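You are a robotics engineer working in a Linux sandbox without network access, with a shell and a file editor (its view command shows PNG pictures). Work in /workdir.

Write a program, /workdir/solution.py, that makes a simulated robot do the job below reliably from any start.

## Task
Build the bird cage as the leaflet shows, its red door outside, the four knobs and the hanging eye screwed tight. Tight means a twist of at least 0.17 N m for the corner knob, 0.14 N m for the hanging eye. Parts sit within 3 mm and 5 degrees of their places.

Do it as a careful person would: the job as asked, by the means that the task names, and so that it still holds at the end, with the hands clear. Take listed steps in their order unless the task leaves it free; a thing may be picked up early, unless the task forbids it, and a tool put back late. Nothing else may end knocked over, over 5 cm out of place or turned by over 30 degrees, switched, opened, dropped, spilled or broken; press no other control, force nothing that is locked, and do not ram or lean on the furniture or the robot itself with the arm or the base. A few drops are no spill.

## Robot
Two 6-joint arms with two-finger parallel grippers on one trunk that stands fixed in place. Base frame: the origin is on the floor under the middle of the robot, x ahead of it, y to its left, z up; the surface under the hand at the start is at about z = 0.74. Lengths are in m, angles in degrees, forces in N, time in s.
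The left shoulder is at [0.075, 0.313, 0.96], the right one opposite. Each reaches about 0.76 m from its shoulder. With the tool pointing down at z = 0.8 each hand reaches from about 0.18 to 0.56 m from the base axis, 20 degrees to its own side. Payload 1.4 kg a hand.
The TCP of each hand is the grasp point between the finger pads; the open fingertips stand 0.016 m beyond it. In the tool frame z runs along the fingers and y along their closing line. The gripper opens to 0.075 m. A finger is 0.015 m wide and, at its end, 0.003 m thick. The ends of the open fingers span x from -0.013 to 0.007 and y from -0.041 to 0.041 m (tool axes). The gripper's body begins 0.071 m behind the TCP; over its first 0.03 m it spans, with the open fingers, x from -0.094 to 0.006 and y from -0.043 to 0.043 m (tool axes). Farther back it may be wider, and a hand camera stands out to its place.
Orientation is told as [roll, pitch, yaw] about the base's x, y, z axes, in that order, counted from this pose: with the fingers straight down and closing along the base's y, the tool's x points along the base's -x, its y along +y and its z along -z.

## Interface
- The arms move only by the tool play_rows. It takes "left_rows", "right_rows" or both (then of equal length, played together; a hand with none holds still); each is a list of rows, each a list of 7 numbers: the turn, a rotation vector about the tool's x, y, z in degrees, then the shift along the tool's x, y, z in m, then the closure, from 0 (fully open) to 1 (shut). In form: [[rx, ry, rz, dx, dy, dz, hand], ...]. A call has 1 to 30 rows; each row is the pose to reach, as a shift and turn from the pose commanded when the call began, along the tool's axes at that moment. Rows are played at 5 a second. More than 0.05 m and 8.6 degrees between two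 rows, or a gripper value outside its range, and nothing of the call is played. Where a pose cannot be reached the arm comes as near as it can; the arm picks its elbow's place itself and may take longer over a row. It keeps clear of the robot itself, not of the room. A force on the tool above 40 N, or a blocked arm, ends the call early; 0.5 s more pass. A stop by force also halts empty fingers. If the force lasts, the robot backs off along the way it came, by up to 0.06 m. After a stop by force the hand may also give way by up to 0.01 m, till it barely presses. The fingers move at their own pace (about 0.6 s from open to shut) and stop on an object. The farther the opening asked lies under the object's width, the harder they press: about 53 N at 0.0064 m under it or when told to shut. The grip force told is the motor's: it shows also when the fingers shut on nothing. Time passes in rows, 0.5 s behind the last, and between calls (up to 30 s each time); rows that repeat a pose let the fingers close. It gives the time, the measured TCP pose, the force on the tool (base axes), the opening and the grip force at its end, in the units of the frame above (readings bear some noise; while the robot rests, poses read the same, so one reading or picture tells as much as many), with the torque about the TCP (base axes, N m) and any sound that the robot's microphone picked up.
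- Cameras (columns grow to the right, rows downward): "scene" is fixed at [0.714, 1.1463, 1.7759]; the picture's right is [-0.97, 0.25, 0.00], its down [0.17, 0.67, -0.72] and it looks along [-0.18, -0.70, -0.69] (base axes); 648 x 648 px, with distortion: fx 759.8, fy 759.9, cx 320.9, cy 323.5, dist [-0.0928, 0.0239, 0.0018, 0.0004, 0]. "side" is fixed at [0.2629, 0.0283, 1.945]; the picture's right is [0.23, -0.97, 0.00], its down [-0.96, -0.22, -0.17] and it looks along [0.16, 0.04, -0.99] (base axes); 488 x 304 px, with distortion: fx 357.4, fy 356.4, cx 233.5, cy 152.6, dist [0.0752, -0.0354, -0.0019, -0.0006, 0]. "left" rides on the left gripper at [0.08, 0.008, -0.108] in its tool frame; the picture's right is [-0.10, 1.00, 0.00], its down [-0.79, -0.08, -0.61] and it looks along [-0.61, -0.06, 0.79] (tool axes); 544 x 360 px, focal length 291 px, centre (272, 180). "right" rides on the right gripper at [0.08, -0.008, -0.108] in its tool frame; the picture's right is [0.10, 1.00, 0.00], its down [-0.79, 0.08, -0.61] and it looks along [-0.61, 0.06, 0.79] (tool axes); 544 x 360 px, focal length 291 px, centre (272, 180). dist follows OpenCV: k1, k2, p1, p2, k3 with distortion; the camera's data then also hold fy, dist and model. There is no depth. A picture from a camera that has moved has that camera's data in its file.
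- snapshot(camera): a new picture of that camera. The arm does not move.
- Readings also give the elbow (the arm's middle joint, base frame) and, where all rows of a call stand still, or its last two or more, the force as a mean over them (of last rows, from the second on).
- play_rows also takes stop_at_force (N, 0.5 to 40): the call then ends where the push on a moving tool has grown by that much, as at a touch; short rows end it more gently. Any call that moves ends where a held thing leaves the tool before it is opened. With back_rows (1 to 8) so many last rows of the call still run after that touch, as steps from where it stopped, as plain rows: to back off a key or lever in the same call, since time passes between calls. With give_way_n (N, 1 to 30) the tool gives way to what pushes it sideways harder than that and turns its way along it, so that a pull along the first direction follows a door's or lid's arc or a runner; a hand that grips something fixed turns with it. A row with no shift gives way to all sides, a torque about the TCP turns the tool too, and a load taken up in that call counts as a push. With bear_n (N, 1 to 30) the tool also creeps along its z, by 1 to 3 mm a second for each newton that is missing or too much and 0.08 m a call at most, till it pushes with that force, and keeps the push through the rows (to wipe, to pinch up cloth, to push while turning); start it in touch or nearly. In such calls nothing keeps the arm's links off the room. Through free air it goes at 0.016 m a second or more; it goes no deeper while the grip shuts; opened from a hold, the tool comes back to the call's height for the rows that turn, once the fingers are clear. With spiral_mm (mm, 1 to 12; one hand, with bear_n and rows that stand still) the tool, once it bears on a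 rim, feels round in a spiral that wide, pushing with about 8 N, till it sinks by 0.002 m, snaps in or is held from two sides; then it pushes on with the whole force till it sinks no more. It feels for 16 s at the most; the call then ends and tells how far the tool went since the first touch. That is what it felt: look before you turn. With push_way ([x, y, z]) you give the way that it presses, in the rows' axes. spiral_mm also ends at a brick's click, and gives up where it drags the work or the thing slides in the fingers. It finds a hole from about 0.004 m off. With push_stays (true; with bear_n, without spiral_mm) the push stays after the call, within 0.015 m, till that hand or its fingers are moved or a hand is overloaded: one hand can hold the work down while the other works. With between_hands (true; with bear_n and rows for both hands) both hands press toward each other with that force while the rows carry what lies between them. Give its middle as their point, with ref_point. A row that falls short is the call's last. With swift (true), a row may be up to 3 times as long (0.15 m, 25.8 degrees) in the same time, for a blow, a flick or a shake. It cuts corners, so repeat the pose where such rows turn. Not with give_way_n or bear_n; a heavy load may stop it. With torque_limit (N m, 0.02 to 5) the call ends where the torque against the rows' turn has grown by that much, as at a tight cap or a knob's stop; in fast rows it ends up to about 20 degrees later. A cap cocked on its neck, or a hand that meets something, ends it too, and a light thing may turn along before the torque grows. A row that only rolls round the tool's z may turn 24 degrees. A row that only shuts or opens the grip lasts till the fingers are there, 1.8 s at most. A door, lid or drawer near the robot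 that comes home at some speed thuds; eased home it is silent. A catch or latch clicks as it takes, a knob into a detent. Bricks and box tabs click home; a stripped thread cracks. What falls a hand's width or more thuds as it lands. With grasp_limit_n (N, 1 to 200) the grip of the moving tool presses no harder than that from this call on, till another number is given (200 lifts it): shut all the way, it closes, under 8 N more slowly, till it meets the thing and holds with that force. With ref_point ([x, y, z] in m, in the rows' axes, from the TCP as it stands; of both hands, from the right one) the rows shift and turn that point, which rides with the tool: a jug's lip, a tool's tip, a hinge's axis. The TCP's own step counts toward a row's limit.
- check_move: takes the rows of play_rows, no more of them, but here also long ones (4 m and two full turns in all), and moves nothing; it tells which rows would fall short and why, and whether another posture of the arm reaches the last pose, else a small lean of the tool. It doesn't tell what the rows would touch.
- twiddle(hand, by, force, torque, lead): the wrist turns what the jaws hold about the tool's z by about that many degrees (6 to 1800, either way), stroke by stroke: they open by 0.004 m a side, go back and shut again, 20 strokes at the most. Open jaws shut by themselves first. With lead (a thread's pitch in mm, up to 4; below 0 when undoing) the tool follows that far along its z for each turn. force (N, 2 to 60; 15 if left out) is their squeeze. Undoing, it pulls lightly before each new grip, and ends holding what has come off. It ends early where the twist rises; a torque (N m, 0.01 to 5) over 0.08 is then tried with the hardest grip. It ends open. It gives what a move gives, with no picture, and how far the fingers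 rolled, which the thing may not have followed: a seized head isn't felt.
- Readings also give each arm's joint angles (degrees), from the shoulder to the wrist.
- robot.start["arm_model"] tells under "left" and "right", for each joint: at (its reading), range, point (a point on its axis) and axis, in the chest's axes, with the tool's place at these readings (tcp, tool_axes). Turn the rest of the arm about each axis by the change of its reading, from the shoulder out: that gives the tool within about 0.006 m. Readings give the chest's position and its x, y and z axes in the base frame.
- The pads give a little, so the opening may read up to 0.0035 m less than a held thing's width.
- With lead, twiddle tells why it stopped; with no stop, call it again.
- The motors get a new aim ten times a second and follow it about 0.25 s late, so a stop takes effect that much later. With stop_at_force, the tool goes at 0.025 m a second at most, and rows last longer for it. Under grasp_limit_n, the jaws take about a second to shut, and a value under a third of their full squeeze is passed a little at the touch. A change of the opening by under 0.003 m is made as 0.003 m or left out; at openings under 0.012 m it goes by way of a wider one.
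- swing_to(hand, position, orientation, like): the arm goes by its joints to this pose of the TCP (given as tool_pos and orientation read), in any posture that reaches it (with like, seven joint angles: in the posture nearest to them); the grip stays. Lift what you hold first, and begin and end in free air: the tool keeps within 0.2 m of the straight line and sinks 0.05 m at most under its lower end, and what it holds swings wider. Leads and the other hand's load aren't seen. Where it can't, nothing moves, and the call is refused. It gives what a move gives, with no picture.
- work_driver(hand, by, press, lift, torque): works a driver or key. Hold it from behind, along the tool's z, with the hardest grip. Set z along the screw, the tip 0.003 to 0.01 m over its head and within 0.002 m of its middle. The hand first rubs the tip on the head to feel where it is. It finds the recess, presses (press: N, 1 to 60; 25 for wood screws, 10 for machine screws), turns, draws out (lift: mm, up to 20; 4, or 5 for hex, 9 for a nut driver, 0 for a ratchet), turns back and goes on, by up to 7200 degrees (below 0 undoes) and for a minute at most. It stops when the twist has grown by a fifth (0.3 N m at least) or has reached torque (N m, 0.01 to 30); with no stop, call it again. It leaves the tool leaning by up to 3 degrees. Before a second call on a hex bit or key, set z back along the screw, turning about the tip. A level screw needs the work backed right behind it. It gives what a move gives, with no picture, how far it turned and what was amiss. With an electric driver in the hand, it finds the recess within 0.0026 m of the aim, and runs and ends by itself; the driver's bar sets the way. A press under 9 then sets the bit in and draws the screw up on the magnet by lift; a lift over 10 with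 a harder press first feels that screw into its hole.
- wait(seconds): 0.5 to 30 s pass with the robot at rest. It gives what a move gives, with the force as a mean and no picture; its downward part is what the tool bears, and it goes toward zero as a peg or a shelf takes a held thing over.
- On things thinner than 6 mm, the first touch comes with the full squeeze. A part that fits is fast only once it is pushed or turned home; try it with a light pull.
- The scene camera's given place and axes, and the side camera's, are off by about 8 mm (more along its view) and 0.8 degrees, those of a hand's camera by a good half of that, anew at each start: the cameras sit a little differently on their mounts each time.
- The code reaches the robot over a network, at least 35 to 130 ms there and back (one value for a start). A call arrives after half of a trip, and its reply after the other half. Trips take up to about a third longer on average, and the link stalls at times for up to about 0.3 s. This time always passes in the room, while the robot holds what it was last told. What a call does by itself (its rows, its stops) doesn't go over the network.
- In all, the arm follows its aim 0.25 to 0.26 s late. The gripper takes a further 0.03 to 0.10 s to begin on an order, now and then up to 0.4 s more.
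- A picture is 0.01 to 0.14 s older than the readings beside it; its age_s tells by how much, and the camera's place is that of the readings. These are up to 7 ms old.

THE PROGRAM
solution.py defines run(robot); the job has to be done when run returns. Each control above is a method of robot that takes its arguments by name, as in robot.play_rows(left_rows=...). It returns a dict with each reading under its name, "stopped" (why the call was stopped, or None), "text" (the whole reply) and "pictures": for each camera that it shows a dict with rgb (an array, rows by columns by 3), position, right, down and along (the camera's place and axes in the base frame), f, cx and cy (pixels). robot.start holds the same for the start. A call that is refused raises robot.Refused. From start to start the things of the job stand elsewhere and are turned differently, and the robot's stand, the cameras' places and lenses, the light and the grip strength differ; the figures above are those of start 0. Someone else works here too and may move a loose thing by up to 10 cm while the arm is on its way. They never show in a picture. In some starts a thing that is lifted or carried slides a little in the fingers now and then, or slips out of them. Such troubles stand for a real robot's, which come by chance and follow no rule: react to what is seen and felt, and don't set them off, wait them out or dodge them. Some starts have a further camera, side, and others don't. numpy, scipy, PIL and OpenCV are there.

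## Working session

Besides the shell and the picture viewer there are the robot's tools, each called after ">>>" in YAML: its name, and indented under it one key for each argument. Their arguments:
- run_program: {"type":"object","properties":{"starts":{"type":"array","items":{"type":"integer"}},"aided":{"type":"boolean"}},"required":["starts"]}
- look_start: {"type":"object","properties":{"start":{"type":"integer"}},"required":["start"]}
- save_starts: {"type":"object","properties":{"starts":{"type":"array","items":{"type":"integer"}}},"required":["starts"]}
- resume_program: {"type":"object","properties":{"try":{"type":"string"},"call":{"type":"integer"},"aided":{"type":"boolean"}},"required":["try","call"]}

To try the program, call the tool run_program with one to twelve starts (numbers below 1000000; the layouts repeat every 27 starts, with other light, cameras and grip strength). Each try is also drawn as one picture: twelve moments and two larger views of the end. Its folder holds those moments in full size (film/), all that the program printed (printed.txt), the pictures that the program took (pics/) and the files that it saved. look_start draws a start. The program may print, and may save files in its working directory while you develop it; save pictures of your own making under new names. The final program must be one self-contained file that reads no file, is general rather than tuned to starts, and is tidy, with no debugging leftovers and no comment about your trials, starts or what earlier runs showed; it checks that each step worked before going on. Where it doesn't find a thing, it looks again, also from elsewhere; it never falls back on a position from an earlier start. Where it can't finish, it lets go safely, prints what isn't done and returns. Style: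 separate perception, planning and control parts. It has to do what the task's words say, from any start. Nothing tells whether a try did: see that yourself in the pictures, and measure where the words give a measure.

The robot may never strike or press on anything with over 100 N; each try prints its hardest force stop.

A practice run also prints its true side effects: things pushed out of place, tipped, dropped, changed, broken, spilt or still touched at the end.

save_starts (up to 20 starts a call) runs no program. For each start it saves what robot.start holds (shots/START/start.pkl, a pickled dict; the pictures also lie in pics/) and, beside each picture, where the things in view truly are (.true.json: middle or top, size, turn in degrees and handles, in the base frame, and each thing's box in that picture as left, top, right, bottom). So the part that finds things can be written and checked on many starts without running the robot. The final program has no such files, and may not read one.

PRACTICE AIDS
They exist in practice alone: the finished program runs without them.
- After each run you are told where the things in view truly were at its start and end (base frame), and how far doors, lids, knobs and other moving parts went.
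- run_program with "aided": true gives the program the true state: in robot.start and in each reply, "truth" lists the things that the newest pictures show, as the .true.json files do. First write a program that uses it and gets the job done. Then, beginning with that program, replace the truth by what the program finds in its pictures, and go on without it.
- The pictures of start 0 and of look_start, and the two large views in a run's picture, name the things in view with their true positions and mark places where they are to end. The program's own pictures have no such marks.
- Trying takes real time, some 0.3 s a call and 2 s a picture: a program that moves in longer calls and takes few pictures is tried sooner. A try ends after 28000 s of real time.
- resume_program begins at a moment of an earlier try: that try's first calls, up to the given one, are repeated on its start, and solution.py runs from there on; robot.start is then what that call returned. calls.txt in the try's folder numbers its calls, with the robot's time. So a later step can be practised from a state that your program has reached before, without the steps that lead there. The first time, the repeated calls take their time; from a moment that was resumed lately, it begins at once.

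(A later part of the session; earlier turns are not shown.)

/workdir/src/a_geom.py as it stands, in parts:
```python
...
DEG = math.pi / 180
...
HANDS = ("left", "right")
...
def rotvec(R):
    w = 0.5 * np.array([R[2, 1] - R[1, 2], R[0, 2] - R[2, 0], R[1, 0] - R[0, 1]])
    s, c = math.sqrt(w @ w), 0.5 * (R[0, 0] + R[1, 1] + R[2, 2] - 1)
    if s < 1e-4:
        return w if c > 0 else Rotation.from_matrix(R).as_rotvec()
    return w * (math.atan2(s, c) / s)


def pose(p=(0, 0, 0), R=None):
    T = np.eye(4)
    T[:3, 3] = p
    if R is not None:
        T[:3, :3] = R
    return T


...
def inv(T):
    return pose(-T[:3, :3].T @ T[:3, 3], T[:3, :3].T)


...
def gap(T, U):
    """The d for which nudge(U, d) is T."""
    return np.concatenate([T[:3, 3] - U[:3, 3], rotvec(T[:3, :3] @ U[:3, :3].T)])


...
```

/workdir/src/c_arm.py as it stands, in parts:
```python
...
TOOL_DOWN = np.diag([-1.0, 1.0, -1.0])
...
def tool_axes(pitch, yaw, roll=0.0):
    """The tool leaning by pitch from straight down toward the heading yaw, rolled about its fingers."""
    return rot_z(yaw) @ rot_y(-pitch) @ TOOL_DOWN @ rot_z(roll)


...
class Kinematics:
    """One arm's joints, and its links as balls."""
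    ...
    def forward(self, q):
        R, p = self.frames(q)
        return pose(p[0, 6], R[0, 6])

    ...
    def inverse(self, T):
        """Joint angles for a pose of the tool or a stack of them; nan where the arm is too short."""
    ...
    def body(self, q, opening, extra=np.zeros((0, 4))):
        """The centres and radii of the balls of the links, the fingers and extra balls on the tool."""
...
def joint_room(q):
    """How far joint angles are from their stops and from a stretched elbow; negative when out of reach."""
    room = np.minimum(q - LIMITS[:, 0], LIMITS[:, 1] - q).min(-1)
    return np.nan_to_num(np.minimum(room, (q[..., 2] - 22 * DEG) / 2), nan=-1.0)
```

```bash
cd /workdir; cat dev/explib.py; echo ------; cat dev/kit0.py; echo ------; cat dev/cal.py; echo -----; cat dev/ba.py; echo -----; cat dev/fing2.py; echo ----; cat dev/mont.py; echo ---; cat dev/e4.py; ls tmp
```

```text
import numpy as np, cv2, pickle, time, os
from scipy.spatial.transform import Rotation as Rot
R0=np.diag([-1.,1,-1])
def rpy2R(o): return Rot.from_euler('xyz',o,degrees=True).as_matrix()@R0
def R2rpy(R): return Rot.from_matrix(R@R0).as_euler('xyz',degrees=True)
class X:
    def __init__(s,robot):
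        s.r=robot; s.last=dict(robot.start); s.log=[]; s.n=0
        s.cmd={h:s.meas(h) for h in('left','right')}
        s.grip={h:0.0 for h in s.cmd}
    def meas(s,h): return np.array(s.last[h+'_tool_pos'],float),rpy2R(s.last[h+'_orientation'])
    def call(s,name,tag='',**k):
        t=time.time(); r=getattr(s.r,name)(**k); s.n+=1
        s.last.update({a:b for a,b in r.items() if a!='pictures'})
        s.log.append(dict(n=s.n,name=name,tag=tag,args=k,reply=r,cmd=dict(s.cmd),dt=time.time()-t)); return r
    def move(s,h,p=None,R=None,g=None,step=0.04,ang=7,hold=0,**k):
        p0,R0_=s.cmd[h]; p=p0 if p is None else np.array(p,float); R=R0_ if R is None else R
        if g is not None: s.grip[h]=g
        rv=Rot.from_matrix(R0_.T@R).as_rotvec(degrees=True); d=R0_.T@(p-p0)
        n=max(1,int(np.ceil(max(np.linalg.norm(rv)/ang,np.linalg.norm(d)/step))))
        if n+hold>30:
            s.move(h,(p+p0)/2,R0_@Rot.from_rotvec(rv/2,degrees=True).as_matrix(),None,step,ang,**k); return s.move(h,p,R,None,step,ang,hold,**k)
        rows=[[*(rv*min(1,i/n)),*(d*min(1,i/n)),s.grip[h]] for i in range(1,n+1+hold)]
        s.cmd[h]=(p,R)
        r=s.call('play_rows',**{h+'_rows':[[float(x) for x in row] for row in rows]},**k)
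        if r['stopped']: print('STOP',r['stopped']); s.cmd[h]=s.meas(h)
        return r
    def snap(s,c,tag=''): return s.call('snapshot',tag=tag,camera=c)
    def save(s): pickle.dump(s.log,open('log.pkl','wb'))
LIM=np.array([[-148,173],[-88,118],[2,175],[-88,88],[2,178],[-118,118.]])
def Rx(a): c,s=np.cos(a),np.sin(a); return np.array([[1,0,0],[0,c,-s],[0,s,c]])
def Ry(a): c,s=np.cos(a),np.sin(a); return np.array([[c,0,s],[0,1,0],[-s,0,c]])
def Rz(a): c,s=np.cos(a),np.sin(a); return np.array([[c,-s,0],[s,c,0],[0,0,1]])
def fk(h,q):
    g=1 if h=='left' else -1; q=np.radians(q)
    R=Rz(-g*q[0]); p=np.array([.06,.3*g,.96])+R@[.02,0,0]
    R=R@Ry(q[1]); p=p+R@[0,0,.264]
    R=R@Ry(q[2]); p=p+R@[-.06,0,.245]
    R=R@Ry(q[3]); p=p+R@[0,0,.0741]
    R=R@Rx(-g*q[4])@Ry(q[5])@Rx(g*np.pi/2)
    return p+R@[.044,0,.1663],R
def ik(h,p,R):
    g=1 if h=='left' else -1
    W=np.array(p)-R@[.044,0,.1663]-[.06,.3*g,.96]
    az=np.arctan2(W[1],W[0]); Q=Rz(-az)@R; z=Q[:,2]
    q5=np.arccos(np.clip(-g*z[1],-1,1)); phi=np.arctan2(z[0],z[2])
    if phi<-np.pi/4: phi+=2*np.pi
    M=(Ry(phi)@Rx(-g*q5)).T@Q@Rx(-g*np.pi/2); q6=np.arctan2(M[0,2],M[0,0])
    r=np.hypot(W[0],W[1])-.02-.0741*np.sin(phi); hz=W[2]-.0741*np.cos(phi)
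    a,b=.264,np.hypot(.06,.245); c=(r*r+hz*hz-a*a-b*b)/(2*a*b)
    if abs(c)>1: return None
    e=np.arccos(c); q2=np.arctan2(r,hz)-np.arctan2(b*np.sin(e),a+b*np.cos(e)); q3=e+np.arctan2(.06,.245)
    q=np.degrees([-g*az,q2,q3,phi-q2-q3,q5,q6])
    return q
def okq(q,m=2): return q is not None and (q>LIM[:,0]+m).all() and (q<LIM[:,1]-m).all()
def jmove(x,h,p,R,g=None):
    p0,Rc=x.cmd[h]; q0=ik(h,p0,Rc); q1=ik(h,p,R)
    if not okq(q1): print('unreachable',p,q1); return None
    if g is not None: x.grip[h]=g
    n=1
    while True:
        P=[fk(h,q0+(q1-q0)*i/n) for i in range(n+1)]
        if all(np.linalg.norm(a[0]-b[0])<.04 and Rot.from_matrix(a[1].T@b[1]).magnitude()<np.radians(7) for a,b in zip(P,P[1:])): break
        n+=1
    P=P[1:]+[P[-1]]*2
    while P:
        p0,Rc=x.cmd[h]
        rows=[[*map(float,Rot.from_matrix(Rc.T@b).as_rotvec(degrees=True)),*map(float,Rc.T@(a-p0)),x.grip[h]] for a,b in P[:30]]
        x.cmd[h]=P[:30][-1]; P=P[30:]
        r=x.call('play_rows',**{h+'_rows':rows})
        if r['stopped']: print('STOP',r['stopped']); x.cmd[h]=x.meas(h); return r
    return r
CAMP={'left':np.array([.08,.008,-.108]),'right':np.array([.08,-.008,-.108])}
def toolR(pitch,yaw,roll=0): return Rz(np.radians(yaw))@Ry(-np.radians(pitch))@R0@Rz(np.radians(roll))
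def lookpose(h,target,dist,pitch,yaw,roll=0,off=20):
    R=toolR(pitch,yaw,roll); d=R@[-np.sin(np.radians(off)),0,np.cos(np.radians(off))]
    return np.array(target)-dist*d-R@CAMP[h],R
def bestlook(h,target,zmin,pits=range(-10,80,5),yaws=range(-60,61,10),rolls=(0,),off=20,d0=.1,tipz=None):
    for dist in np.arange(d0,.45,.01):
        for pit in pits:
            for yaw in yaws:
              for roll in rolls:
                p,R=lookpose(h,target,dist,pit,yaw,roll,off)
                cam=p+R@CAMP[h]
                if okq(ik(h,p,R),3) and cam[2]>zmin+.025 and p[2]>(zmin if tipz is None else tipz)+.02: return p,R
def home(x,h):
    g=1 if h=='left' else -1
    jmove(x,h,[.36,.33*g,1.1],toolR(40,0))
def view(x,h,tag,target,zmin,**k):
    b=bestlook(h,target,zmin,**k)
    if b is None: print('no view',tag); return
    jmove(x,h,*b); r=x.snap(h,tag); print(x.n,tag,b[0].round(3),np.linalg.norm(b[0]+b[1]@CAMP[h]-target).round(3))
------
P=dict(plate=12,rim=8,rim_in=60,rim_w=20,rim_l=90,rod=2,rodx=100,rody=70,
 tray_floor=3,tray_wall=3,tray_h=14,sock_x=30,sock_y=20,sock_r=9,sock_b=5.5,ring_x=62,ring_y=32,ring_r=20,ring_b=17,ring_h=10,
 stile=10,top=12,bot=12,mid0=72,mid1=80,bar=1.3,pitch_s=12,pitch_l=12,
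 groove=3.5,gdepth=3.5,pbore=2.6,perch_r=5,perch_R=6,cup_b=14,
 roof_t=8,roof_w=22,ridge_l=45,ridge_w=8,ridge_z=37,ridge_top=51,stud=3,hole=3,
 bx0=-280,bx1=40,by0=-100,by1=192,hold_h=35,hold_t=6,hold_g=3.5,hold_y0=12,hold_y1=0,ps_r=11,ps_h=15,dh_y0=134,dh_y1=168,dh_w=5,dh_h=18,dh_g=2.5,dh_t=5,
 tx0=-330,tx1=370,ty0=-830,ty1=350,
 knob_r=11,knob_h=16,neck_r=5,neck_h=21,ball_z=24,ball_r=5,nut_r=10,nut_h=12,ring_z=26,eye_R=14,eye_r=2.2,
 door_t=4,door_s=8,door_b=8,door_top=16,handle_w=7,handle_z0=52,handle_z1=66,door_p=9,
 way_w=20,way_g=29,way_h=75,guide_t=10,guide_in=22)
def panel(w,n,P,pitch):
    s=Shape(); i=w-P['stile']
    for k in(-1,1): s.box((k*w,k*i),(-3,3),(0,151),WOOD)
    for z in((0,P['bot']),(P['mid0'],P['mid1']),(151-P['top'],151)): s.box((-i,i),(-3,3),z,WOOD)
    for k in range(n):
        x=(k-(n-1)/2)*pitch; s.tube((x,0,P['bot']),(x,0,151-P['top']),P['bar'],CANE,rims=False,edges=P.get('bars',0))
    return s
def kit(P):
    K={}
    s=Shape().box((-115,115),(-85,85),(0,P['plate']),WOOD); z=(P['plate'],P['plate']+P['rim'])
    for k in(-1,1):
        s.box((-P['rim_l'],P['rim_l']),(k*P['rim_in'],k*(P['rim_in']+P['rim_w'])),z,WOOD)
        s.box((k*(P['rim_in']+30),k*(P['rim_in']+30+P['rim_w'])),(30-P['rim_l'],P['rim_l']-30),z,WOOD)
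        for j in(-1,1): s.tube((k*P['rodx'],j*P['rody'],P['plate']),(k*P['rodx'],j*P['rody'],196),P['rod'],BRASS,rims=False)
    K['base']=s
    w=P['tray_wall']; s=Shape().box((-89+w,89-w),(-59+w,59-w),(0,P['tray_floor']),GREEN)
    for k in(-1,1):
        s.box((-89,89),(k*59,k*(59-w)),(0,P['tray_h']),GREEN).box((k*89,k*(89-w)),(-59+w,59-w),(0,P['tray_h']),GREEN)
        s.tube((k*P['sock_x'],k*P['sock_y'],P['tray_floor']),(k*P['sock_x'],k*P['sock_y'],26),P['sock_r'],GREEN,P['sock_b'])
        s.tube((k*P['ring_x'],-k*P['ring_y'],P['tray_floor']),(k*P['ring_x'],-k*P['ring_y'],P['ring_h']),P['ring_r'],GREEN,P['ring_b'])
    K['tray']=s
    K['short']=panel(63,8,P,P['pitch_s']);K['long']=panel(93,13,P,P['pitch_l']);K['doorway']=panel(93,13,P,P['pitch_l'])
    c=10-P['gdepth'];s=Shape().box((-c,c),(-c,c),(0,160),DARK)
    for k in(-1,1):
        for j in(-1,1): s.box((k*P['groove'],k*10),(j*P['groove'],j*10),(0,160),DARK)
    K['post']=s
    K['perch']=Shape().tube((0,0,0),(0,0,73),P['perch_r'],CANE).tube((-30,0,79-P['perch_R']),(30,0,79-P['perch_R']),P['perch_R'],CANE)
    K['cup']=Shape().tube((0,0,0),(0,0,30),16,YELLOW,P['cup_b']).tube((0,0,0),(0,0,2),P['cup_b'],YELLOW,edges=False)
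    w=P['roof_w'];s=Shape()
    for k in(-1,1): s.box((-115,115),(k*85,k*(85-w)),(0,P['roof_t']),WOOD).box((k*115,k*(115-w)),(w-85,85-w),(0,P['roof_t']),WOOD)
    for k in(-1,1):
        for j in(-1,1): s.tube((k*100,j*70,P['roof_t']),(k*100,j*70,P['roof_t']+.05),P['hole'],HOLE)
    s.box((-P['ridge_l'],P['ridge_l']),(-P['ridge_w'],P['ridge_w']),(P['ridge_z'],P['ridge_top']),WOOD).tube((0,0,P['ridge_top']),(0,0,63),P['stud'],BRASS,rims=False)
    K['roof']=s
    s=Shape().box((P['bx0'],P['bx1']),(P['by0'],P['by1']),(0,8),PINE).box((P['tx0'],P['tx1']),(P['ty0'],P['ty1']),(-25,0),TABLE)
    for x,w in((0,93),(-68+P.get('dw',-2),93),(-120,63),(-180,63)):
        for k in(-1,1):
            for j in(-1,1): s.box((x+j*P['hold_g'],x+j*(P['hold_g']+P['hold_t'])),(k*(w-P['hold_y0']),k*(w+P['hold_y1'])),(8,8+P['hold_h']),PINE)
    for x in(-120,-200): s.tube((x,148,8),(x,148,8+P['ps_h']),P['ps_r'],PINE,5.5)
    for y in(P['dh_y0'],P['dh_y1']):
        for j in(-1,1): s.box((P.get('dh_x',0)+j*P['dh_g'],P.get('dh_x',0)+j*(P['dh_g']+P['dh_t'])),(y-P['dh_w'],y+P['dh_w']),(8,8+P['dh_h']),PINE)
    K['rack']=s
    K['knob']=Shape().tube((0,0,0),(0,0,P['knob_h']),P['knob_r'],DARK).tube((0,0,P['knob_h']),(0,0,P['neck_h']),P['neck_r'],DARK,edges=False).ball((0,0,P['ball_z']),P['ball_r'],DARK)
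    s=Shape().tube((0,0,0),(0,0,P['nut_h']),P['nut_r'],BRASS)
    a=np.arange(17)*np.pi/8; pts=np.stack([P['eye_R']*np.sin(a),0*a,P['ring_z']+P['eye_R']*np.cos(a)],1)
    for p,q in zip(pts,pts[1:]): s.tube(p,q,P['eye_r'],BRASS,rims=False)
    K['eye']=s
    t=(-P['door_t']/2,P['door_t']/2); i=26-P['door_s']; s=Shape()
    for k in(-1,1): s.box((k*26,k*i),t,(0,66),RED)
    s.box((-i,i),t,(0,P['door_b']),RED).box((-i,i),t,(66-P['door_top'],66),RED).box((-P['handle_w'],P['handle_w']),(t[1]-24,t[0]),(P['handle_z0'],P['handle_z1']),RED)
    for k in(-1,0,1): s.tube((k*P['door_p'],0,P['door_b']),(k*P['door_p'],0,66-P['door_top']),P['bar'],CANE,rims=False)
    K['door']=s
    return {k:v.done() for k,v in K.items()}
------
import pickle,json,glob,sys,time
for f in('a_geom','b_shape','c_arm','d_see'): exec(open(f'/workdir/src/{f}.py').read())
exec(open('/workdir/dev/kit0.py').read())
from mont import mont
def truth(start):
    T={}
    for f in glob.glob(f'/workdir/shots/{start}/pics/*.true.json'):
        for t in json.load(open(f))['things']: T[(t['name'],tuple(t['centre']))]=t
    nm={'cage base':'base','cage floor insert':'tray','short cage panel':'short','long cage panel':'long','doorway cage panel':'doorway','corner post':'post','perch':'perch','seed cup':'cup','cage roof':'roof','cage door':'door'}
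    B=[]
    for t in T.values():
        n=nm[t['name']];c=t['centre'];M=flat_pose(c[0],c[1],t['yaw']*DEG,t['foot_top_z'][0])
        if n=='doorway': M[0,3]+=.005
        if n=='door':
            R=rot_z(t['yaw']*DEG)@rot_x(69*DEG); M=pose(c,R)@pose((0,.01,-.033))
        if n=='long': B.append(['rack',flat_pose(c[0],c[1],0)])
        B.append([n,M])
    return B
def maskfingers(pic,h):
    poly=np.array([(40,310),(180,145),(208,150),(210,335),(268,335),(270,295),(350,290),(338,135),(362,135),(525,310),(525,360),(40,360)])
    if h=='right': poly=np.array([(544-u,v) for u,v in poly])
    m=np.zeros_like(pic.free);cv2.fillPoly(m,[poly],1);m=cv2.dilate(m,np.ones((21,21),'uint8'));pic.free[m>0]=0
def draw(pic,M,k=2,res=None):
    im=cv2.resize((255*(pic.rgb/255.)**.8).astype('uint8'),None,fx=k,fy=k,interpolation=cv2.INTER_CUBIC)
    for i,(p,n) in enumerate(zip(M.pixel,M.normal)):
        q=(p+.5)*k-.5; t=n[::-1]*(1,-1)*k*.7
        col=(0,255,255) if res is None or res[i]>.3 else (255,0,255)
        cv2.line(im,tuple(((q-t)*16).astype(int)),tuple(((q+t)*16).astype(int)),col,1,cv2.LINE_AA,4)
    return im
def coarse(M,J,cov,sig,rng,n=600,rounds=4):
    L=np.linalg.cholesky(cov); mu=np.zeros(len(cov)); C=np.eye(len(cov)); A=(J@L).astype('f')
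    sub=rng.permutation(len(J))[:400]; A=A[sub]; off=M.offsets[sub].astype('f'); fit=M.fits[sub].astype('f')
    for r in range(rounds):
        Z=mu+rng.standard_normal((n,len(cov)))@np.linalg.cholesky(C).T
        s=sig*.7**r; d=Z.astype('f')@A.T
        sc=(fit[None]/(1+((d[:,:,None]-off[None])/s)**2)).max(2).sum(1)-.3*(Z**2).sum(1)
        top=Z[np.argsort(-sc)[:n//20]]; mu=top.mean(0); C=np.cov(top.T)*1.5+1e-4*np.eye(len(cov))
    return L@mu
def refine(M,J,info,x0,d,sigs):
    for s in sigs:
        r=M.offsets-(J@d)[:,None]; w=M.fits/(1+(r/s)**2)**2; k=w.argmax(1); i=np.arange(len(k)); w=w[i,k]
        H=J.T@(J*w[:,None])/s**2+info; d=np.linalg.solve(H,J.T@(w*M.offsets[i,k])/s**2-info@x0)
    return d,w,r[i,k],H
def fitcam(pic,C0,B,K,sd=(.008,)*3+(.05,)*3,stages=(30,12,5,3),C=None,sp=5):
    rng=np.random.default_rng(0); C=C0 if C is None else C; cov=np.diag(np.array(sd)**2)
    for st,reach in enumerate(stages):
        placed=[(K[n],inv(C)@T) for n,T in B]
        M=Marks(pic,placed,[sp]*len(B)); M.search(reach,6 if reach>6 else 3)
        g=M.slopes()@C[:3,:3].T; J=-np.hstack([g,np.cross(M.point@C[:3,:3].T,g)])
        d=coarse(M,J,cov*(reach/30)**2,reach/5,rng) if reach>6 else np.zeros(6)
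        d,w,r,H=refine(M,J,np.linalg.inv(cov),gap(C,C0),d,[reach/6,reach/8,reach/8] if reach>6 else [1.5,1,.7,.7])
        C=nudge(C,d)
    return C,M,w,r
def load(run):
    L=pickle.load(open(f'/workdir/runs/{run}/log.pkl','rb')); out={}; last=None
    for l in L:
        if l['name']=='snapshot':
            h=l['args']['camera']; pic=Picture(l['reply']['pictures'][h]); pic.hand=h; pic.tag=l['tag']; pic.read=last
            if h in HANDS: maskfingers(pic,h)
            out[l['n']]=pic
        else: last=l['reply']
    return out
-----
from cal import *
def bundle(sets,P,free,iters,kitf=None,verbose=True):
    """sets: list of dict(B=[[name,T,prior sd6]],pics=[pic with .C])"""
    kitf=kitf or kit
    for it,(reach,sig) in enumerate(iters):
        K=kitf(P); dK=[]
        for k in free:
            Q=dict(P);Q[k]+=.1;K2=kitf(Q)
            dK.append({n:K2[n] for n in K if not np.allclose(K2[n].corners,K[n].corners,atol=1e-7) or not np.allclose(K2[n].bore,K[n].bore,atol=1e-7)})
        n=len(free); blocks=[]; pri=[1/(4*MM)**2]*n; x0=[0]*n
        for S in sets:
            S['i']=n; n+=6*len(S['B'])
            for b in S['B']:
                if len(b)<4: b.append(b[1].copy())
                pri+=list(1/np.array(b[2])**2); x0+=list(gap(b[1],b[3]))
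        for S in sets:
            for pic in S['pics']:
                C=pic.C; placed=[(K[b[0]],inv(C)@b[1]) for b in S['B']]
                M=Marks(pic,placed,[0 if b[0] in getattr(pic,'skip',()) else 4 for b in S['B']]); M.search(reach,3); pic.M=M
                gc=M.slopes(); g=gc@C[:3,:3].T; X=apply(C,M.point)
                Jc=-np.hstack([g,np.cross(X-C[:3,3],g)]); J=np.zeros((len(g),len(free)+6*len(S['B'])))
                for bi,b in enumerate(S['B']):
                    m=M.body==bi
                    if not m.any(): continue
                    J[m,len(free)+6*bi:len(free)+6*bi+6]=np.hstack([g[m],np.cross(X[m]-b[1][:3,3],g[m])])
                    eye=inv(placed[bi][1])[:3,3]
                    for j,D in enumerate(dK):
                        if b[0] in D:
                            A,Bb,_,_=D[b[0]].outline(eye)
                            if len(A)!=len(K[b[0]].outline(eye)[0]): continue
                            loc=A[M.line[m]]+(Bb-A)[M.line[m]]*M.share[m,None]
                            J[m,j]=(((loc-M.local[m])@b[1][:3,:3].T)*g[m]).sum(1)/(.1*MM)
                idx=np.r_[np.arange(len(free)),S['i']+np.arange(6*len(S['B'])),n+np.arange(6)]
                blocks.append((pic,np.hstack([J,Jc]),idx)); pic.i=n; n+=6
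                pri+=[1/.02**2]*3+[1/.1**2]*3; x0+=list(gap(C,pic.given))
        pri=np.array(pri);x0=np.array(x0);d=np.zeros(n)
        for s in (sig*2,sig*1.4,sig,sig,sig):
            H=np.diag(pri);b=-pri*x0
            for pic,J,idx in blocks:
                M=pic.M;r=M.offsets-(J@d[idx])[:,None]; w=M.fits/(1+(r/s)**2)**2; k=w.argmax(1); i=np.arange(len(k)); w=w[i,k]; pic.w=w; pic.r=r[i,k]
                H[np.ix_(idx,idx)]+=J.T@(J*w[:,None])/s**2; b[idx]+=J.T@(w*M.offsets[i,k])/s**2
            d=np.linalg.solve(H,b)
        for j,k in enumerate(free): P[k]+=d[j]/MM
        for S in sets:
            for bi,b in enumerate(S['B']): b[1]=nudge(b[1],d[S['i']+6*bi:][:6])
            for pic in S['pics']: pic.C=nudge(pic.C,d[pic.i:pic.i+6])
        if verbose: print('it',it,np.mean([p.w.mean() for S in sets for p in S['pics']]).round(3))
    sd=np.sqrt(np.diag(np.linalg.inv(H)))
    print('  '.join(f'{k}={P[k]:.2f}({sd[j]/MM:.2f})' for j,k in enumerate(free)))
def prior(n):
    t=1e-5
    if n in('rack',): return [t]*6
    if n in('post','short','long','doorway'): return [.0004,.0004,t,.003,.003,.01]
    if n=='perch': return [.0005,.0005,t,.01,.01,.05]
    if n=='door': return [.003,.003,.002,.03,.03,.02]
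    return [.0004,.0004,t,t,t,.006]
-----
from fing import *
Z=np.array([16,13,8,0,-10,-20,-30,-42.])
# outer front edge x,y ; inner back edge x,y ; tip
tp=np.r_[np.full(8,3.5),[2.5,3,4.5,6,10,14,18,22],[-6,-8,-10,-14,-20,-28,-38,-55],np.zeros(8)]
def wire(tp,op):
    A=[];B=[];S=[]
    for s in(-1,1):
        o=np.stack([tp[:8],s*(tp[8:16]+op*500),Z],1)*MM; i=np.stack([tp[16:24],s*(tp[24:32]+op*500),Z],1)*MM
        A+=list(o[:-1]);B+=list(o[1:]);S+=[s]*7
        if op>.025: A+=list(i[:-1]);B+=list(i[1:]);S+=[-s]*7
        A+=[np.array([tp[0],s*op*500,16])*MM];B+=[o[0]];S+=[0]
    A,B,S=map(np.array,(A,B,S)); n=np.maximum(2,(np.linalg.norm((A-B)[:,2:],axis=1)*0+6).astype(int))
    k=np.repeat(np.arange(len(A)),n); f=(np.arange(len(k))%6+.5)/6
    return A[k]+(B-A)[k]*f[:,None],(B-A)[k],S[k]
def marks(pic,M,tp,op):
    Pt,run,S=wire(tp,op); m=Marks.__new__(Marks); m.picture=pic; m.point=apply(inv(M),Pt); m.pixel=pic.project(m.point)
    al=pic.project(apply(inv(M),Pt+1e-3*run))-m.pixel; al/=np.linalg.norm(al,axis=1,keepdims=True); m.normal=al[:,::-1]*(1,-1)
    fl=np.where(S==0,-np.sign(m.normal[:,1]),np.sign(m.normal[:,0])*S); m.normal*=fl[:,None]; m.Pt=Pt
    m.agreement=lambda row,seen: np.tanh(np.maximum(seen[:,0],0)/.4)
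    return m
data=[]
for h,ns in(('left',(37,39,41,43,45)),('right',(49,51,53,55,57))):
    for n in ns:
        p=pics[n];p.free[:]=1;data.append((p,('6',h),p.read[h+'_opening']))
Ms={k:NOM[k[1]].copy() for _,k,_ in data}
def solve(data,Ms,tp,stages,freetp):
    keys=list(Ms)
    for reach,s in stages:
        n=32+6*len(keys);H=np.zeros((n,n));b=np.zeros(n)
        H[:32,:32]=np.diag(np.r_[np.full(8,1/9),np.full(16,1/100),np.full(8,1/.3)])*(1 if freetp else 1e9); b[24:32]=-tp[24:32]/.3*freetp
        D=np.diff(np.eye(8),2,axis=0)
        for o,wt in((0,20),(24,20)): H[o:o+8,o:o+8]+=wt*D.T@D; b[o:o+8]-=wt*D.T@D@tp[o:o+8]*freetp
        for j,k in enumerate(keys):
            I=np.diag([1/.005**2]*3+[1/.008**2]*3);H[32+6*j:38+6*j,32+6*j:38+6*j]=I;b[32+6*j:38+6*j]=-I@gap(Ms[k],NOM[k[1]])
        blocks=[]
        for p,k,op in data:
            M=Ms[k];m=marks(p,M,tp,op);m.search(reach,3);g=m.slopes()@M[:3,:3].T
            J=np.zeros((len(g),n));j=32+6*keys.index(k);J[:,j:j+6]=-np.hstack([g,np.cross(m.Pt-M[:3,3],g)])
            if freetp:
              for i in range(32): J[:,i]=((wire(tp+np.eye(32)[i],op)[0]-m.Pt)*g).sum(1)
            blocks.append((m,J))
        d=np.zeros(n)
        for sg in(3*s,2*s,s,s,s):
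            H2=H.copy();b2=b.copy();rr=[]
            for m,J in blocks:
                r=m.offsets-(J@d)[:,None];w=m.fits/(1+(r/sg)**2)**2;k=w.argmax(1);i=np.arange(len(k));w=w[i,k]
                H2+=J.T@(J*w[:,None])/sg**2;b2+=J.T@(w*m.offsets[i,k])/sg**2;rr.append(w.mean())
            d=np.linalg.solve(H2,b2)
        tp=tp+d[:32]
        for j,k in enumerate(keys): Ms[k]=nudge(Ms[k],d[32+6*j:38+6*j])
    return tp,np.array(rr)
tp,rr=solve(data,Ms,tp,[(20,5),(12,3),(8,2),(5,1),(3,.5),(3,.4),(3,.4)],True)
print(tp.reshape(4,8),rr)
for k in Ms: g=gap(Ms[k],NOM[k[1]]);print(k,g[:3]*1e3,g[3:]/DEG)
G=[];D2=[]
for s in range(40):
    d=pickle.load(open(f'../shots/{s}/start.pkl','rb'))
    for h in HANDS:
        p=Picture(d['pictures'][h]);M={(s,h):NOM[h].copy()};_,rr=solve([(p,(s,h),.075)],M,tp,[(25,6),(15,4),(8,2),(4,1),(3,.4)],False)
        g=gap(M[s,h],NOM[h]);G.append(np.r_[g[:3]*1e3,g[3:]/DEG,rr])
G=np.array(G);print(np.sort(G[:,6]));ok=G[:,6]>.4
for i in(0,1): print(G[i::2][ok[i::2]].mean(0),G[i::2][ok[i::2]].std(0))
print(np.abs(G[ok]).max(0))
pickle.dump((Z,tp,NOM),open('../tmp/finger.pkl','wb'))
----
import sys,pickle,cv2,numpy as np
def pics(run):
    L=pickle.load(open(f'/workdir/runs/{run}/log.pkl','rb'))
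    return {l['n']:list(l['reply']['pictures'].values())[0] for l in L if l['reply'].get('pictures')}
def mont(ims,cols,out='/workdir/tmp/a.png',labels=None):
    h=max(i.shape[0] for i in ims);w=max(i.shape[1] for i in ims)
    rows=(len(ims)+cols-1)//cols; M=np.zeros((rows*h,cols*w,3),np.uint8)
    for k,i in enumerate(ims):
        M[k//cols*h:k//cols*h+i.shape[0],k%cols*w:k%cols*w+i.shape[1]]=i
        if labels: cv2.putText(M,str(labels[k]),(k%cols*w+3,k//cols*h+14),0,.5,(255,255,0),1)
    cv2.imwrite(out,M[...,::-1])
if __name__=='__main__':
    P=pics(sys.argv[1]); ns=[int(a) for a in sys.argv[3:]]
    mont([P[n]['rgb'] for n in ns],int(sys.argv[2]),labels=ns)
---
def run(robot):
    x=X(robot); np.set_printoptions(precision=2,suppress=True,linewidth=200)
    home(x,'left');home(x,'right')
    for pit,yaw,roll in ((20,0,0),(20,-10,-90),(20,10,90),(80,30,0),(70,60,0),(70,60,90)):
        p=np.array([.42,-.1,1.0]); jmove(x,'right',p,toolR(pit,yaw,roll)); c=p-toolR(pit,yaw,roll)@[.02,0,.09]
        for lp,ly in ((55,-80),(50,-55)):
            b=lookpose('left',c,.33,lp,ly,0,22)
            if jmove(x,'left',*b): x.snap('left','hand'); print(x.n,pit,yaw,roll)
    home(x,'left');home(x,'right')
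    for h,g in(('left',1),('right',-1)):
        jmove(x,h,[.36,.55*g,1.0] if h=='left' else [.45,-.45,.95],toolR(60,20) if h=='left' else toolR(60,0))
        for c in (0,.3,.6,.8,1):
            r=x.move(h,g=c,hold=3); x.snap(h,'fingers'); print(x.n,h,c,r[h+'_opening'])
        x.move(h,g=0)
    h='left'
    for P0,R in (([.42,.3,1.0],toolR(20,0)),([.55,.1,1.05],toolR(70,-30))):
        jmove(x,h,P0,R); P0=np.array(P0)
        def rep(t):
            p,Rm=x.meas(h); print(t,'cmd',(x.cmd[h][0]-P0)*1e3,'meas',(p-P0)*1e3,'rot',Rot.from_matrix(Rm@x.cmd[h][1].T).as_rotvec(degrees=True),'F',x.last[h+'_contact_force'],x.last['clock'])
        rep('start'); x.call('wait',seconds=1); rep('wait'); x.call('wait',seconds=3); rep('wait')
        for ax in range(3):
            for d in (1,1,1,1,-1,-1,-1,-1,-1,-1,2):
                x.move(h,x.cmd[h][0]+np.eye(3)[ax]*d*1e-3); rep(f'ax{ax}')
    x.save()
a.png
b.png
finger.pkl
loc.py
loc2.py
m0.png
m1.png
m2.png
sets.pkl
sets2.pkl
sets3.pkl
```

View /workdir/start0/pics/000_scene.png

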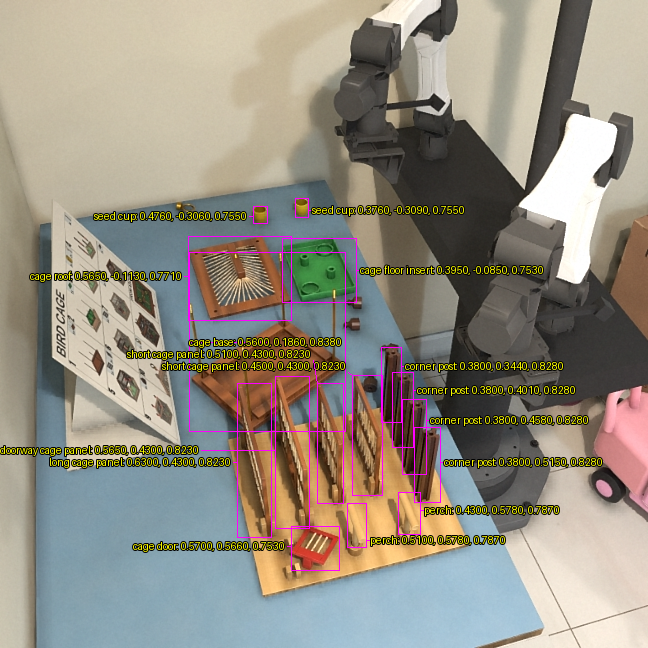

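```bash
cd /workdir/dev; cat > lib2.py <<'EOF'
import pickle,time
class X:
    def __init__(s,robot):
        s.r=robot; s.last=dict(robot.start); s.log=[]; s.n=0; s.K={h:Kinematics(h) for h in HANDS}
        s.cmd={h:s.K[h].inverse(s.meas(h)) for h in HANDS}; s.grip={h:0.0 for h in HANDS}
    def meas(s,h): return pose(s.last[h+'_tool_pos'],Rotation.from_euler('xyz',s.last[h+'_orientation'],degrees=True).as_matrix()@TOOL_DOWN)
    def q(s,h): return np.delete(np.array(s.last[h+'_joint angles']),2)*DEG
    def call(s,name,tag='',**k):
        t=time.time(); r=getattr(s.r,name)(**k); s.n+=1
        s.last.update({a:b for a,b in r.items() if a!='pictures'})
        s.log.append(dict(n=s.n,name=name,tag=tag,args=k,reply=r,cmd=dict(s.cmd),dt=time.time()-t)); return r
    def sync(s,h):
        T=s.meas(h); T[:3,3]=T[:3,3].round(3); o=np.round(s.last[h+'_orientation'],1)
        s.cmd[h]=s.K[h].inverse(pose(T[:3,3],Rotation.from_euler('xyz',o,degrees=True).as_matrix()@TOOL_DOWN))
        return s.call('swing_to',hand=h,position=T[:3,3].tolist(),orientation=o.tolist())
    def play(s,paths,tag='',**k):
        n=max(len(p) for p in paths.values())
        for i in range(0,n,30):
            rows={}
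            for h,p in paths.items():
                T0=inv(s.K[h].forward(s.cmd[h])); qs=[p[min(j,len(p)-1)] for j in range(i,min(n,i+30))]
                D=[T0@s.K[h].forward(q) for q in qs]
                rows[h+'_rows']=[[*map(float,rotvec(d[:3,:3])/DEG),*map(float,d[:3,3]),s.grip[h]] for d in D]; s.cmd[h]=qs[-1]
            r=s.call('play_rows',tag,**rows,**k)
            if r['stopped']:
                print('STOP',r['stopped'])
                for h in paths: s.cmd[h]=s.K[h].inverse(s.meas(h))
                break
        return r
    def line(s,h,q1,ease=True,q0=None):
        q0=s.cmd[h] if q0 is None else q0; n=1
        while True:
            u=np.arange(n+1)/n; u=u*u*(3-2*u) if ease else u
            Q=q0+u[:,None]*(q1-q0); T=[s.K[h].forward(q) for q in Q]
            if all(np.linalg.norm(gap(a,b)[:3])<.045 and np.linalg.norm(gap(a,b)[3:])<8*DEG for a,b in zip(T,T[1:])): return list(Q[1:])
            n+=1
    def snap(s,c,tag=''): return s.call('snapshot',tag=tag,camera=c)
    def save(s): pickle.dump(s.log,open('log.pkl','wb'))
EOF
cat > e5.py <<'EOF'
def run(robot):
    x=X(robot); np.set_printoptions(precision=2,suppress=True,linewidth=200); rng=np.random.default_rng(int(robot.start['right_tool_pos'][0]*1e4))
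    x.snap('scene')
    for h in HANDS: print(x.sync(h)['text'][:300])
    def ok(h,q):
        c,r=x.K[h].body(q,.075); g=x.K[h].side
        return joint_room(q)>4*DEG and (c[0,:,2]-r).min()>.955 and (g*c[0,:,1]-r).min()>.005 and ((c[0,:,0]+r)[c[0,:,2]-r<1.03]<.68).all() and c[0,22:,0].min()>.12
    x.play({h:x.line(h,x.K[h].inverse(pose([.38,.3*x.K[h].side,1.1],tool_axes(40*DEG,0)))) for h in HANDS})
    for it in range(36):
        P={}
        for h in HANDS:
            g=x.K[h].side
            while True:
                T=pose([rng.uniform(.3,.62),g*rng.uniform(.05,.45),rng.uniform(.98,1.12)],tool_axes(rng.uniform(0,80)*DEG,rng.uniform(-90,90)*DEG,rng.normal()*50*DEG))
                q=x.K[h].inverse(T); C=T@x.K[h].mount
                if not joint_room(q)>4*DEG or C[2,2]>-.5: continue
                hit=C[:3,3]-C[:3,2]*(C[2,3]-.76)/C[2,2]
                if not(.38<hit[0]<.68 and -.25<hit[1]<.45): continue
                if all(ok(h,x.cmd[h]+u*(q-x.cmd[h])) for u in np.linspace(.1,1,10)): break
            P[h]=x.line(h,q,ease=it%3>0)
        x.play(P,'big')
        if it%2: x.call('wait','wait',seconds=.5)
        for h in HANDS: x.snap(h,'big')
        if it%3==0:
            for k in range(4):
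                x.play({h:[x.cmd[h]+rng.choice([-1,1],6)*rng.uniform(.1,1.6,6)*DEG] for h in HANDS},'small')
                if k<2:
                    for h in HANDS: x.snap(h,'small')
    x.save()
EOF
cat ../src/a_geom.py ../src/b_shape.py ../src/c_arm.py lib2.py e5.py > ../solution.py
```

```text
(no output)
```

>>> run_program:
  starts: [1,2,3]

```text
start 1: the program ran to its end; ended at 200 s after 227 calls; force stops 0; side effects: none; picture: runs/007_start1/film.png
truly, at the start (base frame, m): cage base middle [0.571, 0.163, 0.838], turned 8.0 degrees; cage floor insert middle [0.392, -0.127, 0.753], turned -89.0 degrees; short cage panel middle [0.45, 0.38, 0.823], turned -90.0 degrees; short cage panel middle [0.51, 0.38, 0.823], turned -90.0 degrees; doorway cage panel middle [0.565, 0.38, 0.823], turned -90.0 degrees; long cage panel middle [0.63, 0.38, 0.823], turned -90.0 degrees; cage door middle [0.338, 0.601, 0.745], turned -67.0 degrees; corner post middle [0.38, 0.465, 0.828], turned -90.0 degrees; corner post middle [0.38, 0.408, 0.828], turned -90.0 degrees; corner post middle [0.38, 0.351, 0.828], turned -90.0 degrees; corner post middle [0.38, 0.294, 0.828], turned -90.0 degrees; perch middle [0.43, 0.528, 0.787], turned -90.0 degrees; seed cup middle [0.424, -0.267, 0.755], turned 47.0 degrees; perch middle [0.51, 0.528, 0.787], turned -90.0 degrees; seed cup middle [0.572, -0.37, 0.755], turned -11.0 degrees; cage roof middle [0.579, -0.153, 0.771], turned -84.0 degrees
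truly, at the end (base frame, m): cage base middle [0.571, 0.163, 0.838], turned 8.0 degrees; cage floor insert middle [0.392, -0.127, 0.753], turned -89.0 degrees; short cage panel middle [0.45, 0.38, 0.823], turned -90.0 degrees; short cage panel middle [0.51, 0.38, 0.823], turned -90.0 degrees; doorway cage panel middle [0.565, 0.38, 0.823], turned -90.0 degrees; long cage panel middle [0.63, 0.38, 0.823], turned -90.0 degrees; cage door middle [0.338, 0.601, 0.745], turned -67.0 degrees; corner post middle [0.38, 0.465, 0.828], turned -90.0 degrees; corner post middle [0.38, 0.408, 0.828], turned -90.0 degrees; corner post middle [0.38, 0.351, 0.828], turned -90.0 degrees; corner post middle [0.38, 0.294, 0.828], turned -90.0 degrees; perch middle [0.43, 0.528, 0.787], turned -90.0 degrees; seed cup middle [0.424, -0.267, 0.755], turned 47.0 degrees; perch middle [0.51, 0.528, 0.787], turned -90.0 degrees; seed cup middle [0.572, -0.37, 0.755], turned -11.0 degrees; cage roof middle [0.579, -0.153, 0.771], turned -84.0 degrees
clock: 0.9
left_tool_pos: [0.2339, 0.4998, 0.9635]
left_orientation: [0.4, 0.4, -0.1]
left_contact_force: [-0.7, -0.2, -0.2]
left_wrist_torque: [0.02, 0.01, 0.02]
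left_opening: 0.0749
left_grip_force: 0.1
left_joint angles: [-42.2, 5.2, 0.0, 103.0, 71.8, 90.6, -42.3]
left_elbow: [0.0918, 0.3289, 1.2
clock: 1.7
left_tool_pos: [0.2339, 0.4998, 0.9635]
left_orientation: [0.4, 0.4, -0.1]
left_contact_force: [-0.3, 1.2, -0.2]
left_wrist_torque: [-0.03, 0.01, 0.02]
left_opening: 0.0749
left_grip_force: 0.1
left_joint angles: [-42.2, 5.2, 0.0, 103.0, 71.8, 90.6, -42.3]
left_elbow: [0.0918, 0.3289, 1.2

start 2: the program ran to its end; ended at 205 s after 229 calls; force stops 0; side effects: none; picture: runs/007_start2/film.png
truly, at the start (base frame, m): cage base middle [0.596, -0.046, 0.838], turned -179.0 degrees; cage floor insert middle [0.388, -0.271, 0.753], turned 90.0 degrees; short cage panel middle [0.45, 0.28, 0.823], turned -90.0 degrees; short cage panel middle [0.51, 0.28, 0.823], turned -90.0 degrees; doorway cage panel middle [0.565, 0.28, 0.823], turned -90.0 degrees; long cage panel middle [0.63, 0.28, 0.823], turned -90.0 degrees; cage door middle [0.401, 0.512, 0.745], turned 113.0 degrees; corner post middle [0.38, 0.365, 0.828], turned -90.0 degrees; corner post middle [0.38, 0.308, 0.828], turned -90.0 degrees; corner post middle [0.38, 0.251, 0.828], turned -90.0 degrees; corner post middle [0.38, 0.194, 0.828], turned -90.0 degrees; perch middle [0.43, 0.428, 0.787], turned -90.0 degrees; seed cup middle [0.45, -0.472, 0.755], turned -49.0 degrees; perch middle [0.51, 0.428, 0.787], turned -90.0 degrees; seed cup middle [0.52, -0.51, 0.755], turned 6.0 degrees; cage roof middle [0.599, -0.291, 0.771], turned -81.0 degrees
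truly, at the end (base frame, m): cage base middle [0.596, -0.046, 0.838], turned -179.0 degrees; cage floor insert middle [0.388, -0.271, 0.753], turned 90.0 degrees; short cage panel middle [0.45, 0.28, 0.823], turned -90.0 degrees; short cage panel middle [0.51, 0.28, 0.823], turned -90.0 degrees; doorway cage panel middle [0.565, 0.28, 0.823], turned -90.0 degrees; long cage panel middle [0.63, 0.28, 0.823], turned -90.0 degrees; cage door middle [0.401, 0.512, 0.745], turned 113.0 degrees; corner post middle [0.38, 0.365, 0.828], turned -90.0 degrees; corner post middle [0.38, 0.308, 0.828], turned -90.0 degrees; corner post middle [0.38, 0.251, 0.828], turned -90.0 degrees; corner post middle [0.38, 0.194, 0.828], turned -90.0 degrees; perch middle [0.43, 0.428, 0.787], turned -90.0 degrees; seed cup middle [0.45, -0.472, 0.755], turned -49.0 degrees; perch middle [0.51, 0.428, 0.787], turned -90.0 degrees; seed cup middle [0.52, -0.51, 0.755], turned 6.0 degrees; cage roof middle [0.599, -0.291, 0.771], turned -81.0 degrees
clock: 0.8
left_tool_pos: [0.2835, 0.4321, 0.9679]
left_orientation: [0.1, 0.4, 0.0]
left_contact_force: [0.0, -0.1, 0.6]
left_wrist_torque: [-0.01, -0.02, 0.02]
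left_opening: 0.0751
left_grip_force: 0.0
left_joint angles: [-26.2, 6.1, 0.0, 101.0, 73.2, 90.2, -26.1]
left_elbow: [0.1031, 0.3209, 1.22
clock: 1.6
left_tool_pos: [0.2835, 0.4321, 0.9679]
left_orientation: [0.1, 0.4, 0.0]
left_contact_force: [-0.3, 0.1, -0.5]
left_wrist_torque: [0.03, 0.02, -0.04]
left_opening: 0.0751
left_grip_force: 0.0
left_joint angles: [-26.2, 6.1, 0.0, 101.0, 73.2, 90.2, -26.1]
left_elbow: [0.1031, 0.3209, 1.22

start 3: the program ran to its end; ended at 193 s after 229 calls; force stops 0; side effects: none; picture: runs/007_start3/film.png
truly, at the start (base frame, m): cage base middle [0.552, 0.08, 0.838], turned 70.0 degrees; cage floor insert middle [0.393, -0.258, 0.753], turned 90.0 degrees; short cage panel middle [0.45, 0.33, 0.823], turned -90.0 degrees; short cage panel middle [0.51, 0.33, 0.823], turned -90.0 degrees; doorway cage panel middle [0.565, 0.33, 0.823], turned -90.0 degrees; long cage panel middle [0.63, 0.33, 0.823], turned -90.0 degrees; cage door middle [0.443, 0.598, 0.745], turned -46.0 degrees; corner post middle [0.38, 0.415, 0.828], turned -90.0 degrees; corner post middle [0.38, 0.358, 0.828], turned -90.0 degrees; corner post middle [0.38, 0.301, 0.828], turned -90.0 degrees; corner post middle [0.38, 0.244, 0.828], turned -90.0 degrees; perch middle [0.43, 0.478, 0.787], turned -90.0 degrees; seed cup middle [0.444, -0.38, 0.755], turned -92.0 degrees; perch middle [0.51, 0.478, 0.787], turned -90.0 degrees; seed cup middle [0.508, -0.464, 0.755], turned -155.0 degrees; cage roof middle [0.568, -0.202, 0.771], turned -96.0 degrees
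truly, at the end (base frame, m): cage base middle [0.552, 0.08, 0.838], turned 70.0 degrees; cage floor insert middle [0.393, -0.258, 0.753], turned 90.0 degrees; short cage panel middle [0.45, 0.33, 0.823], turned -90.0 degrees; short cage panel middle [0.51, 0.33, 0.823], turned -90.0 degrees; doorway cage panel middle [0.565, 0.33, 0.823], turned -90.0 degrees; long cage panel middle [0.63, 0.33, 0.823], turned -90.0 degrees; cage door middle [0.443, 0.598, 0.745], turned -46.0 degrees; corner post middle [0.38, 0.415, 0.828], turned -90.0 degrees; corner post middle [0.38, 0.358, 0.828], turned -90.0 degrees; corner post middle [0.38, 0.301, 0.828], turned -90.0 degrees; corner post middle [0.38, 0.244, 0.828], turned -90.0 degrees; perch middle [0.43, 0.478, 0.787], turned -90.0 degrees; seed cup middle [0.444, -0.38, 0.755], turned -92.0 degrees; perch middle [0.51, 0.478, 0.787], turned -90.0 degrees; seed cup middle [0.508, -0.464, 0.755], turned -155.0 degrees; cage roof middle [0.568, -0.202, 0.771], turned -96.0 degrees
clock: 0.9
left_tool_pos: [0.2561, 0.4716, 0.9664]
left_orientation: [0.7, 0.1, 0.1]
left_contact_force: [0.6, -0.5, -0.4]
left_wrist_torque: [-0.01, -0.02, 0.02]
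left_opening: 0.075
left_grip_force: 0.1
left_joint angles: [-35.2, 4.8, 0.0, 102.7, 72.1, 90.7, -35.1]
left_elbow: [0.0941, 0.3241, 1.22
clock: 1.6
left_tool_pos: [0.2561, 0.4716, 0.9664]
left_orientation: [0.7, 0.1, 0.1]
left_contact_force: [1.4, 0.4, -0.9]
left_wrist_torque: [0.02, -0.04, 0.01]
left_opening: 0.075
left_grip_force: 0.1
left_joint angles: [-35.2, 4.8, 0.0, 102.7, 72.1, 90.7, -35.1]
left_elbow: [0.0941, 0.3241, 1.2231
```

```bash
ls -la --time-style=full-iso /workdir/runs/*/log.pkl
```

```text
-rw-r--r-- 1 agent agent  4771580 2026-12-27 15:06:04.293294242 +0000 /workdir/runs/003_start0/log.pkl
-rw-r--r-- 1 agent agent 20037607 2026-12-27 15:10:02.305302941 +0000 /workdir/runs/004_start8/log.pkl
-rw-r--r-- 1 agent agent 27739455 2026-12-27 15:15:42.293315368 +0000 /workdir/runs/005_start19/log.pkl
-rw-r--r-- 1 agent agent 13181460 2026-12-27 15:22:31.349330318 +0000 /workdir/runs/006_start6/log.pkl
-rw-r--r-- 1 agent agent 72122986 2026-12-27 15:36:20.009360605 +0000 /workdir/runs/007_start1/log.pkl
-rw-r--r-- 1 agent agent 72138632 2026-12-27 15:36:21.557360662 +0000 /workdir/runs/007_start2/log.pkl
-rw-r--r-- 1 agent agent 72129029 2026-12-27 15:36:18.141360537 +0000 /workdir/runs/007_start3/log.pkl
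```

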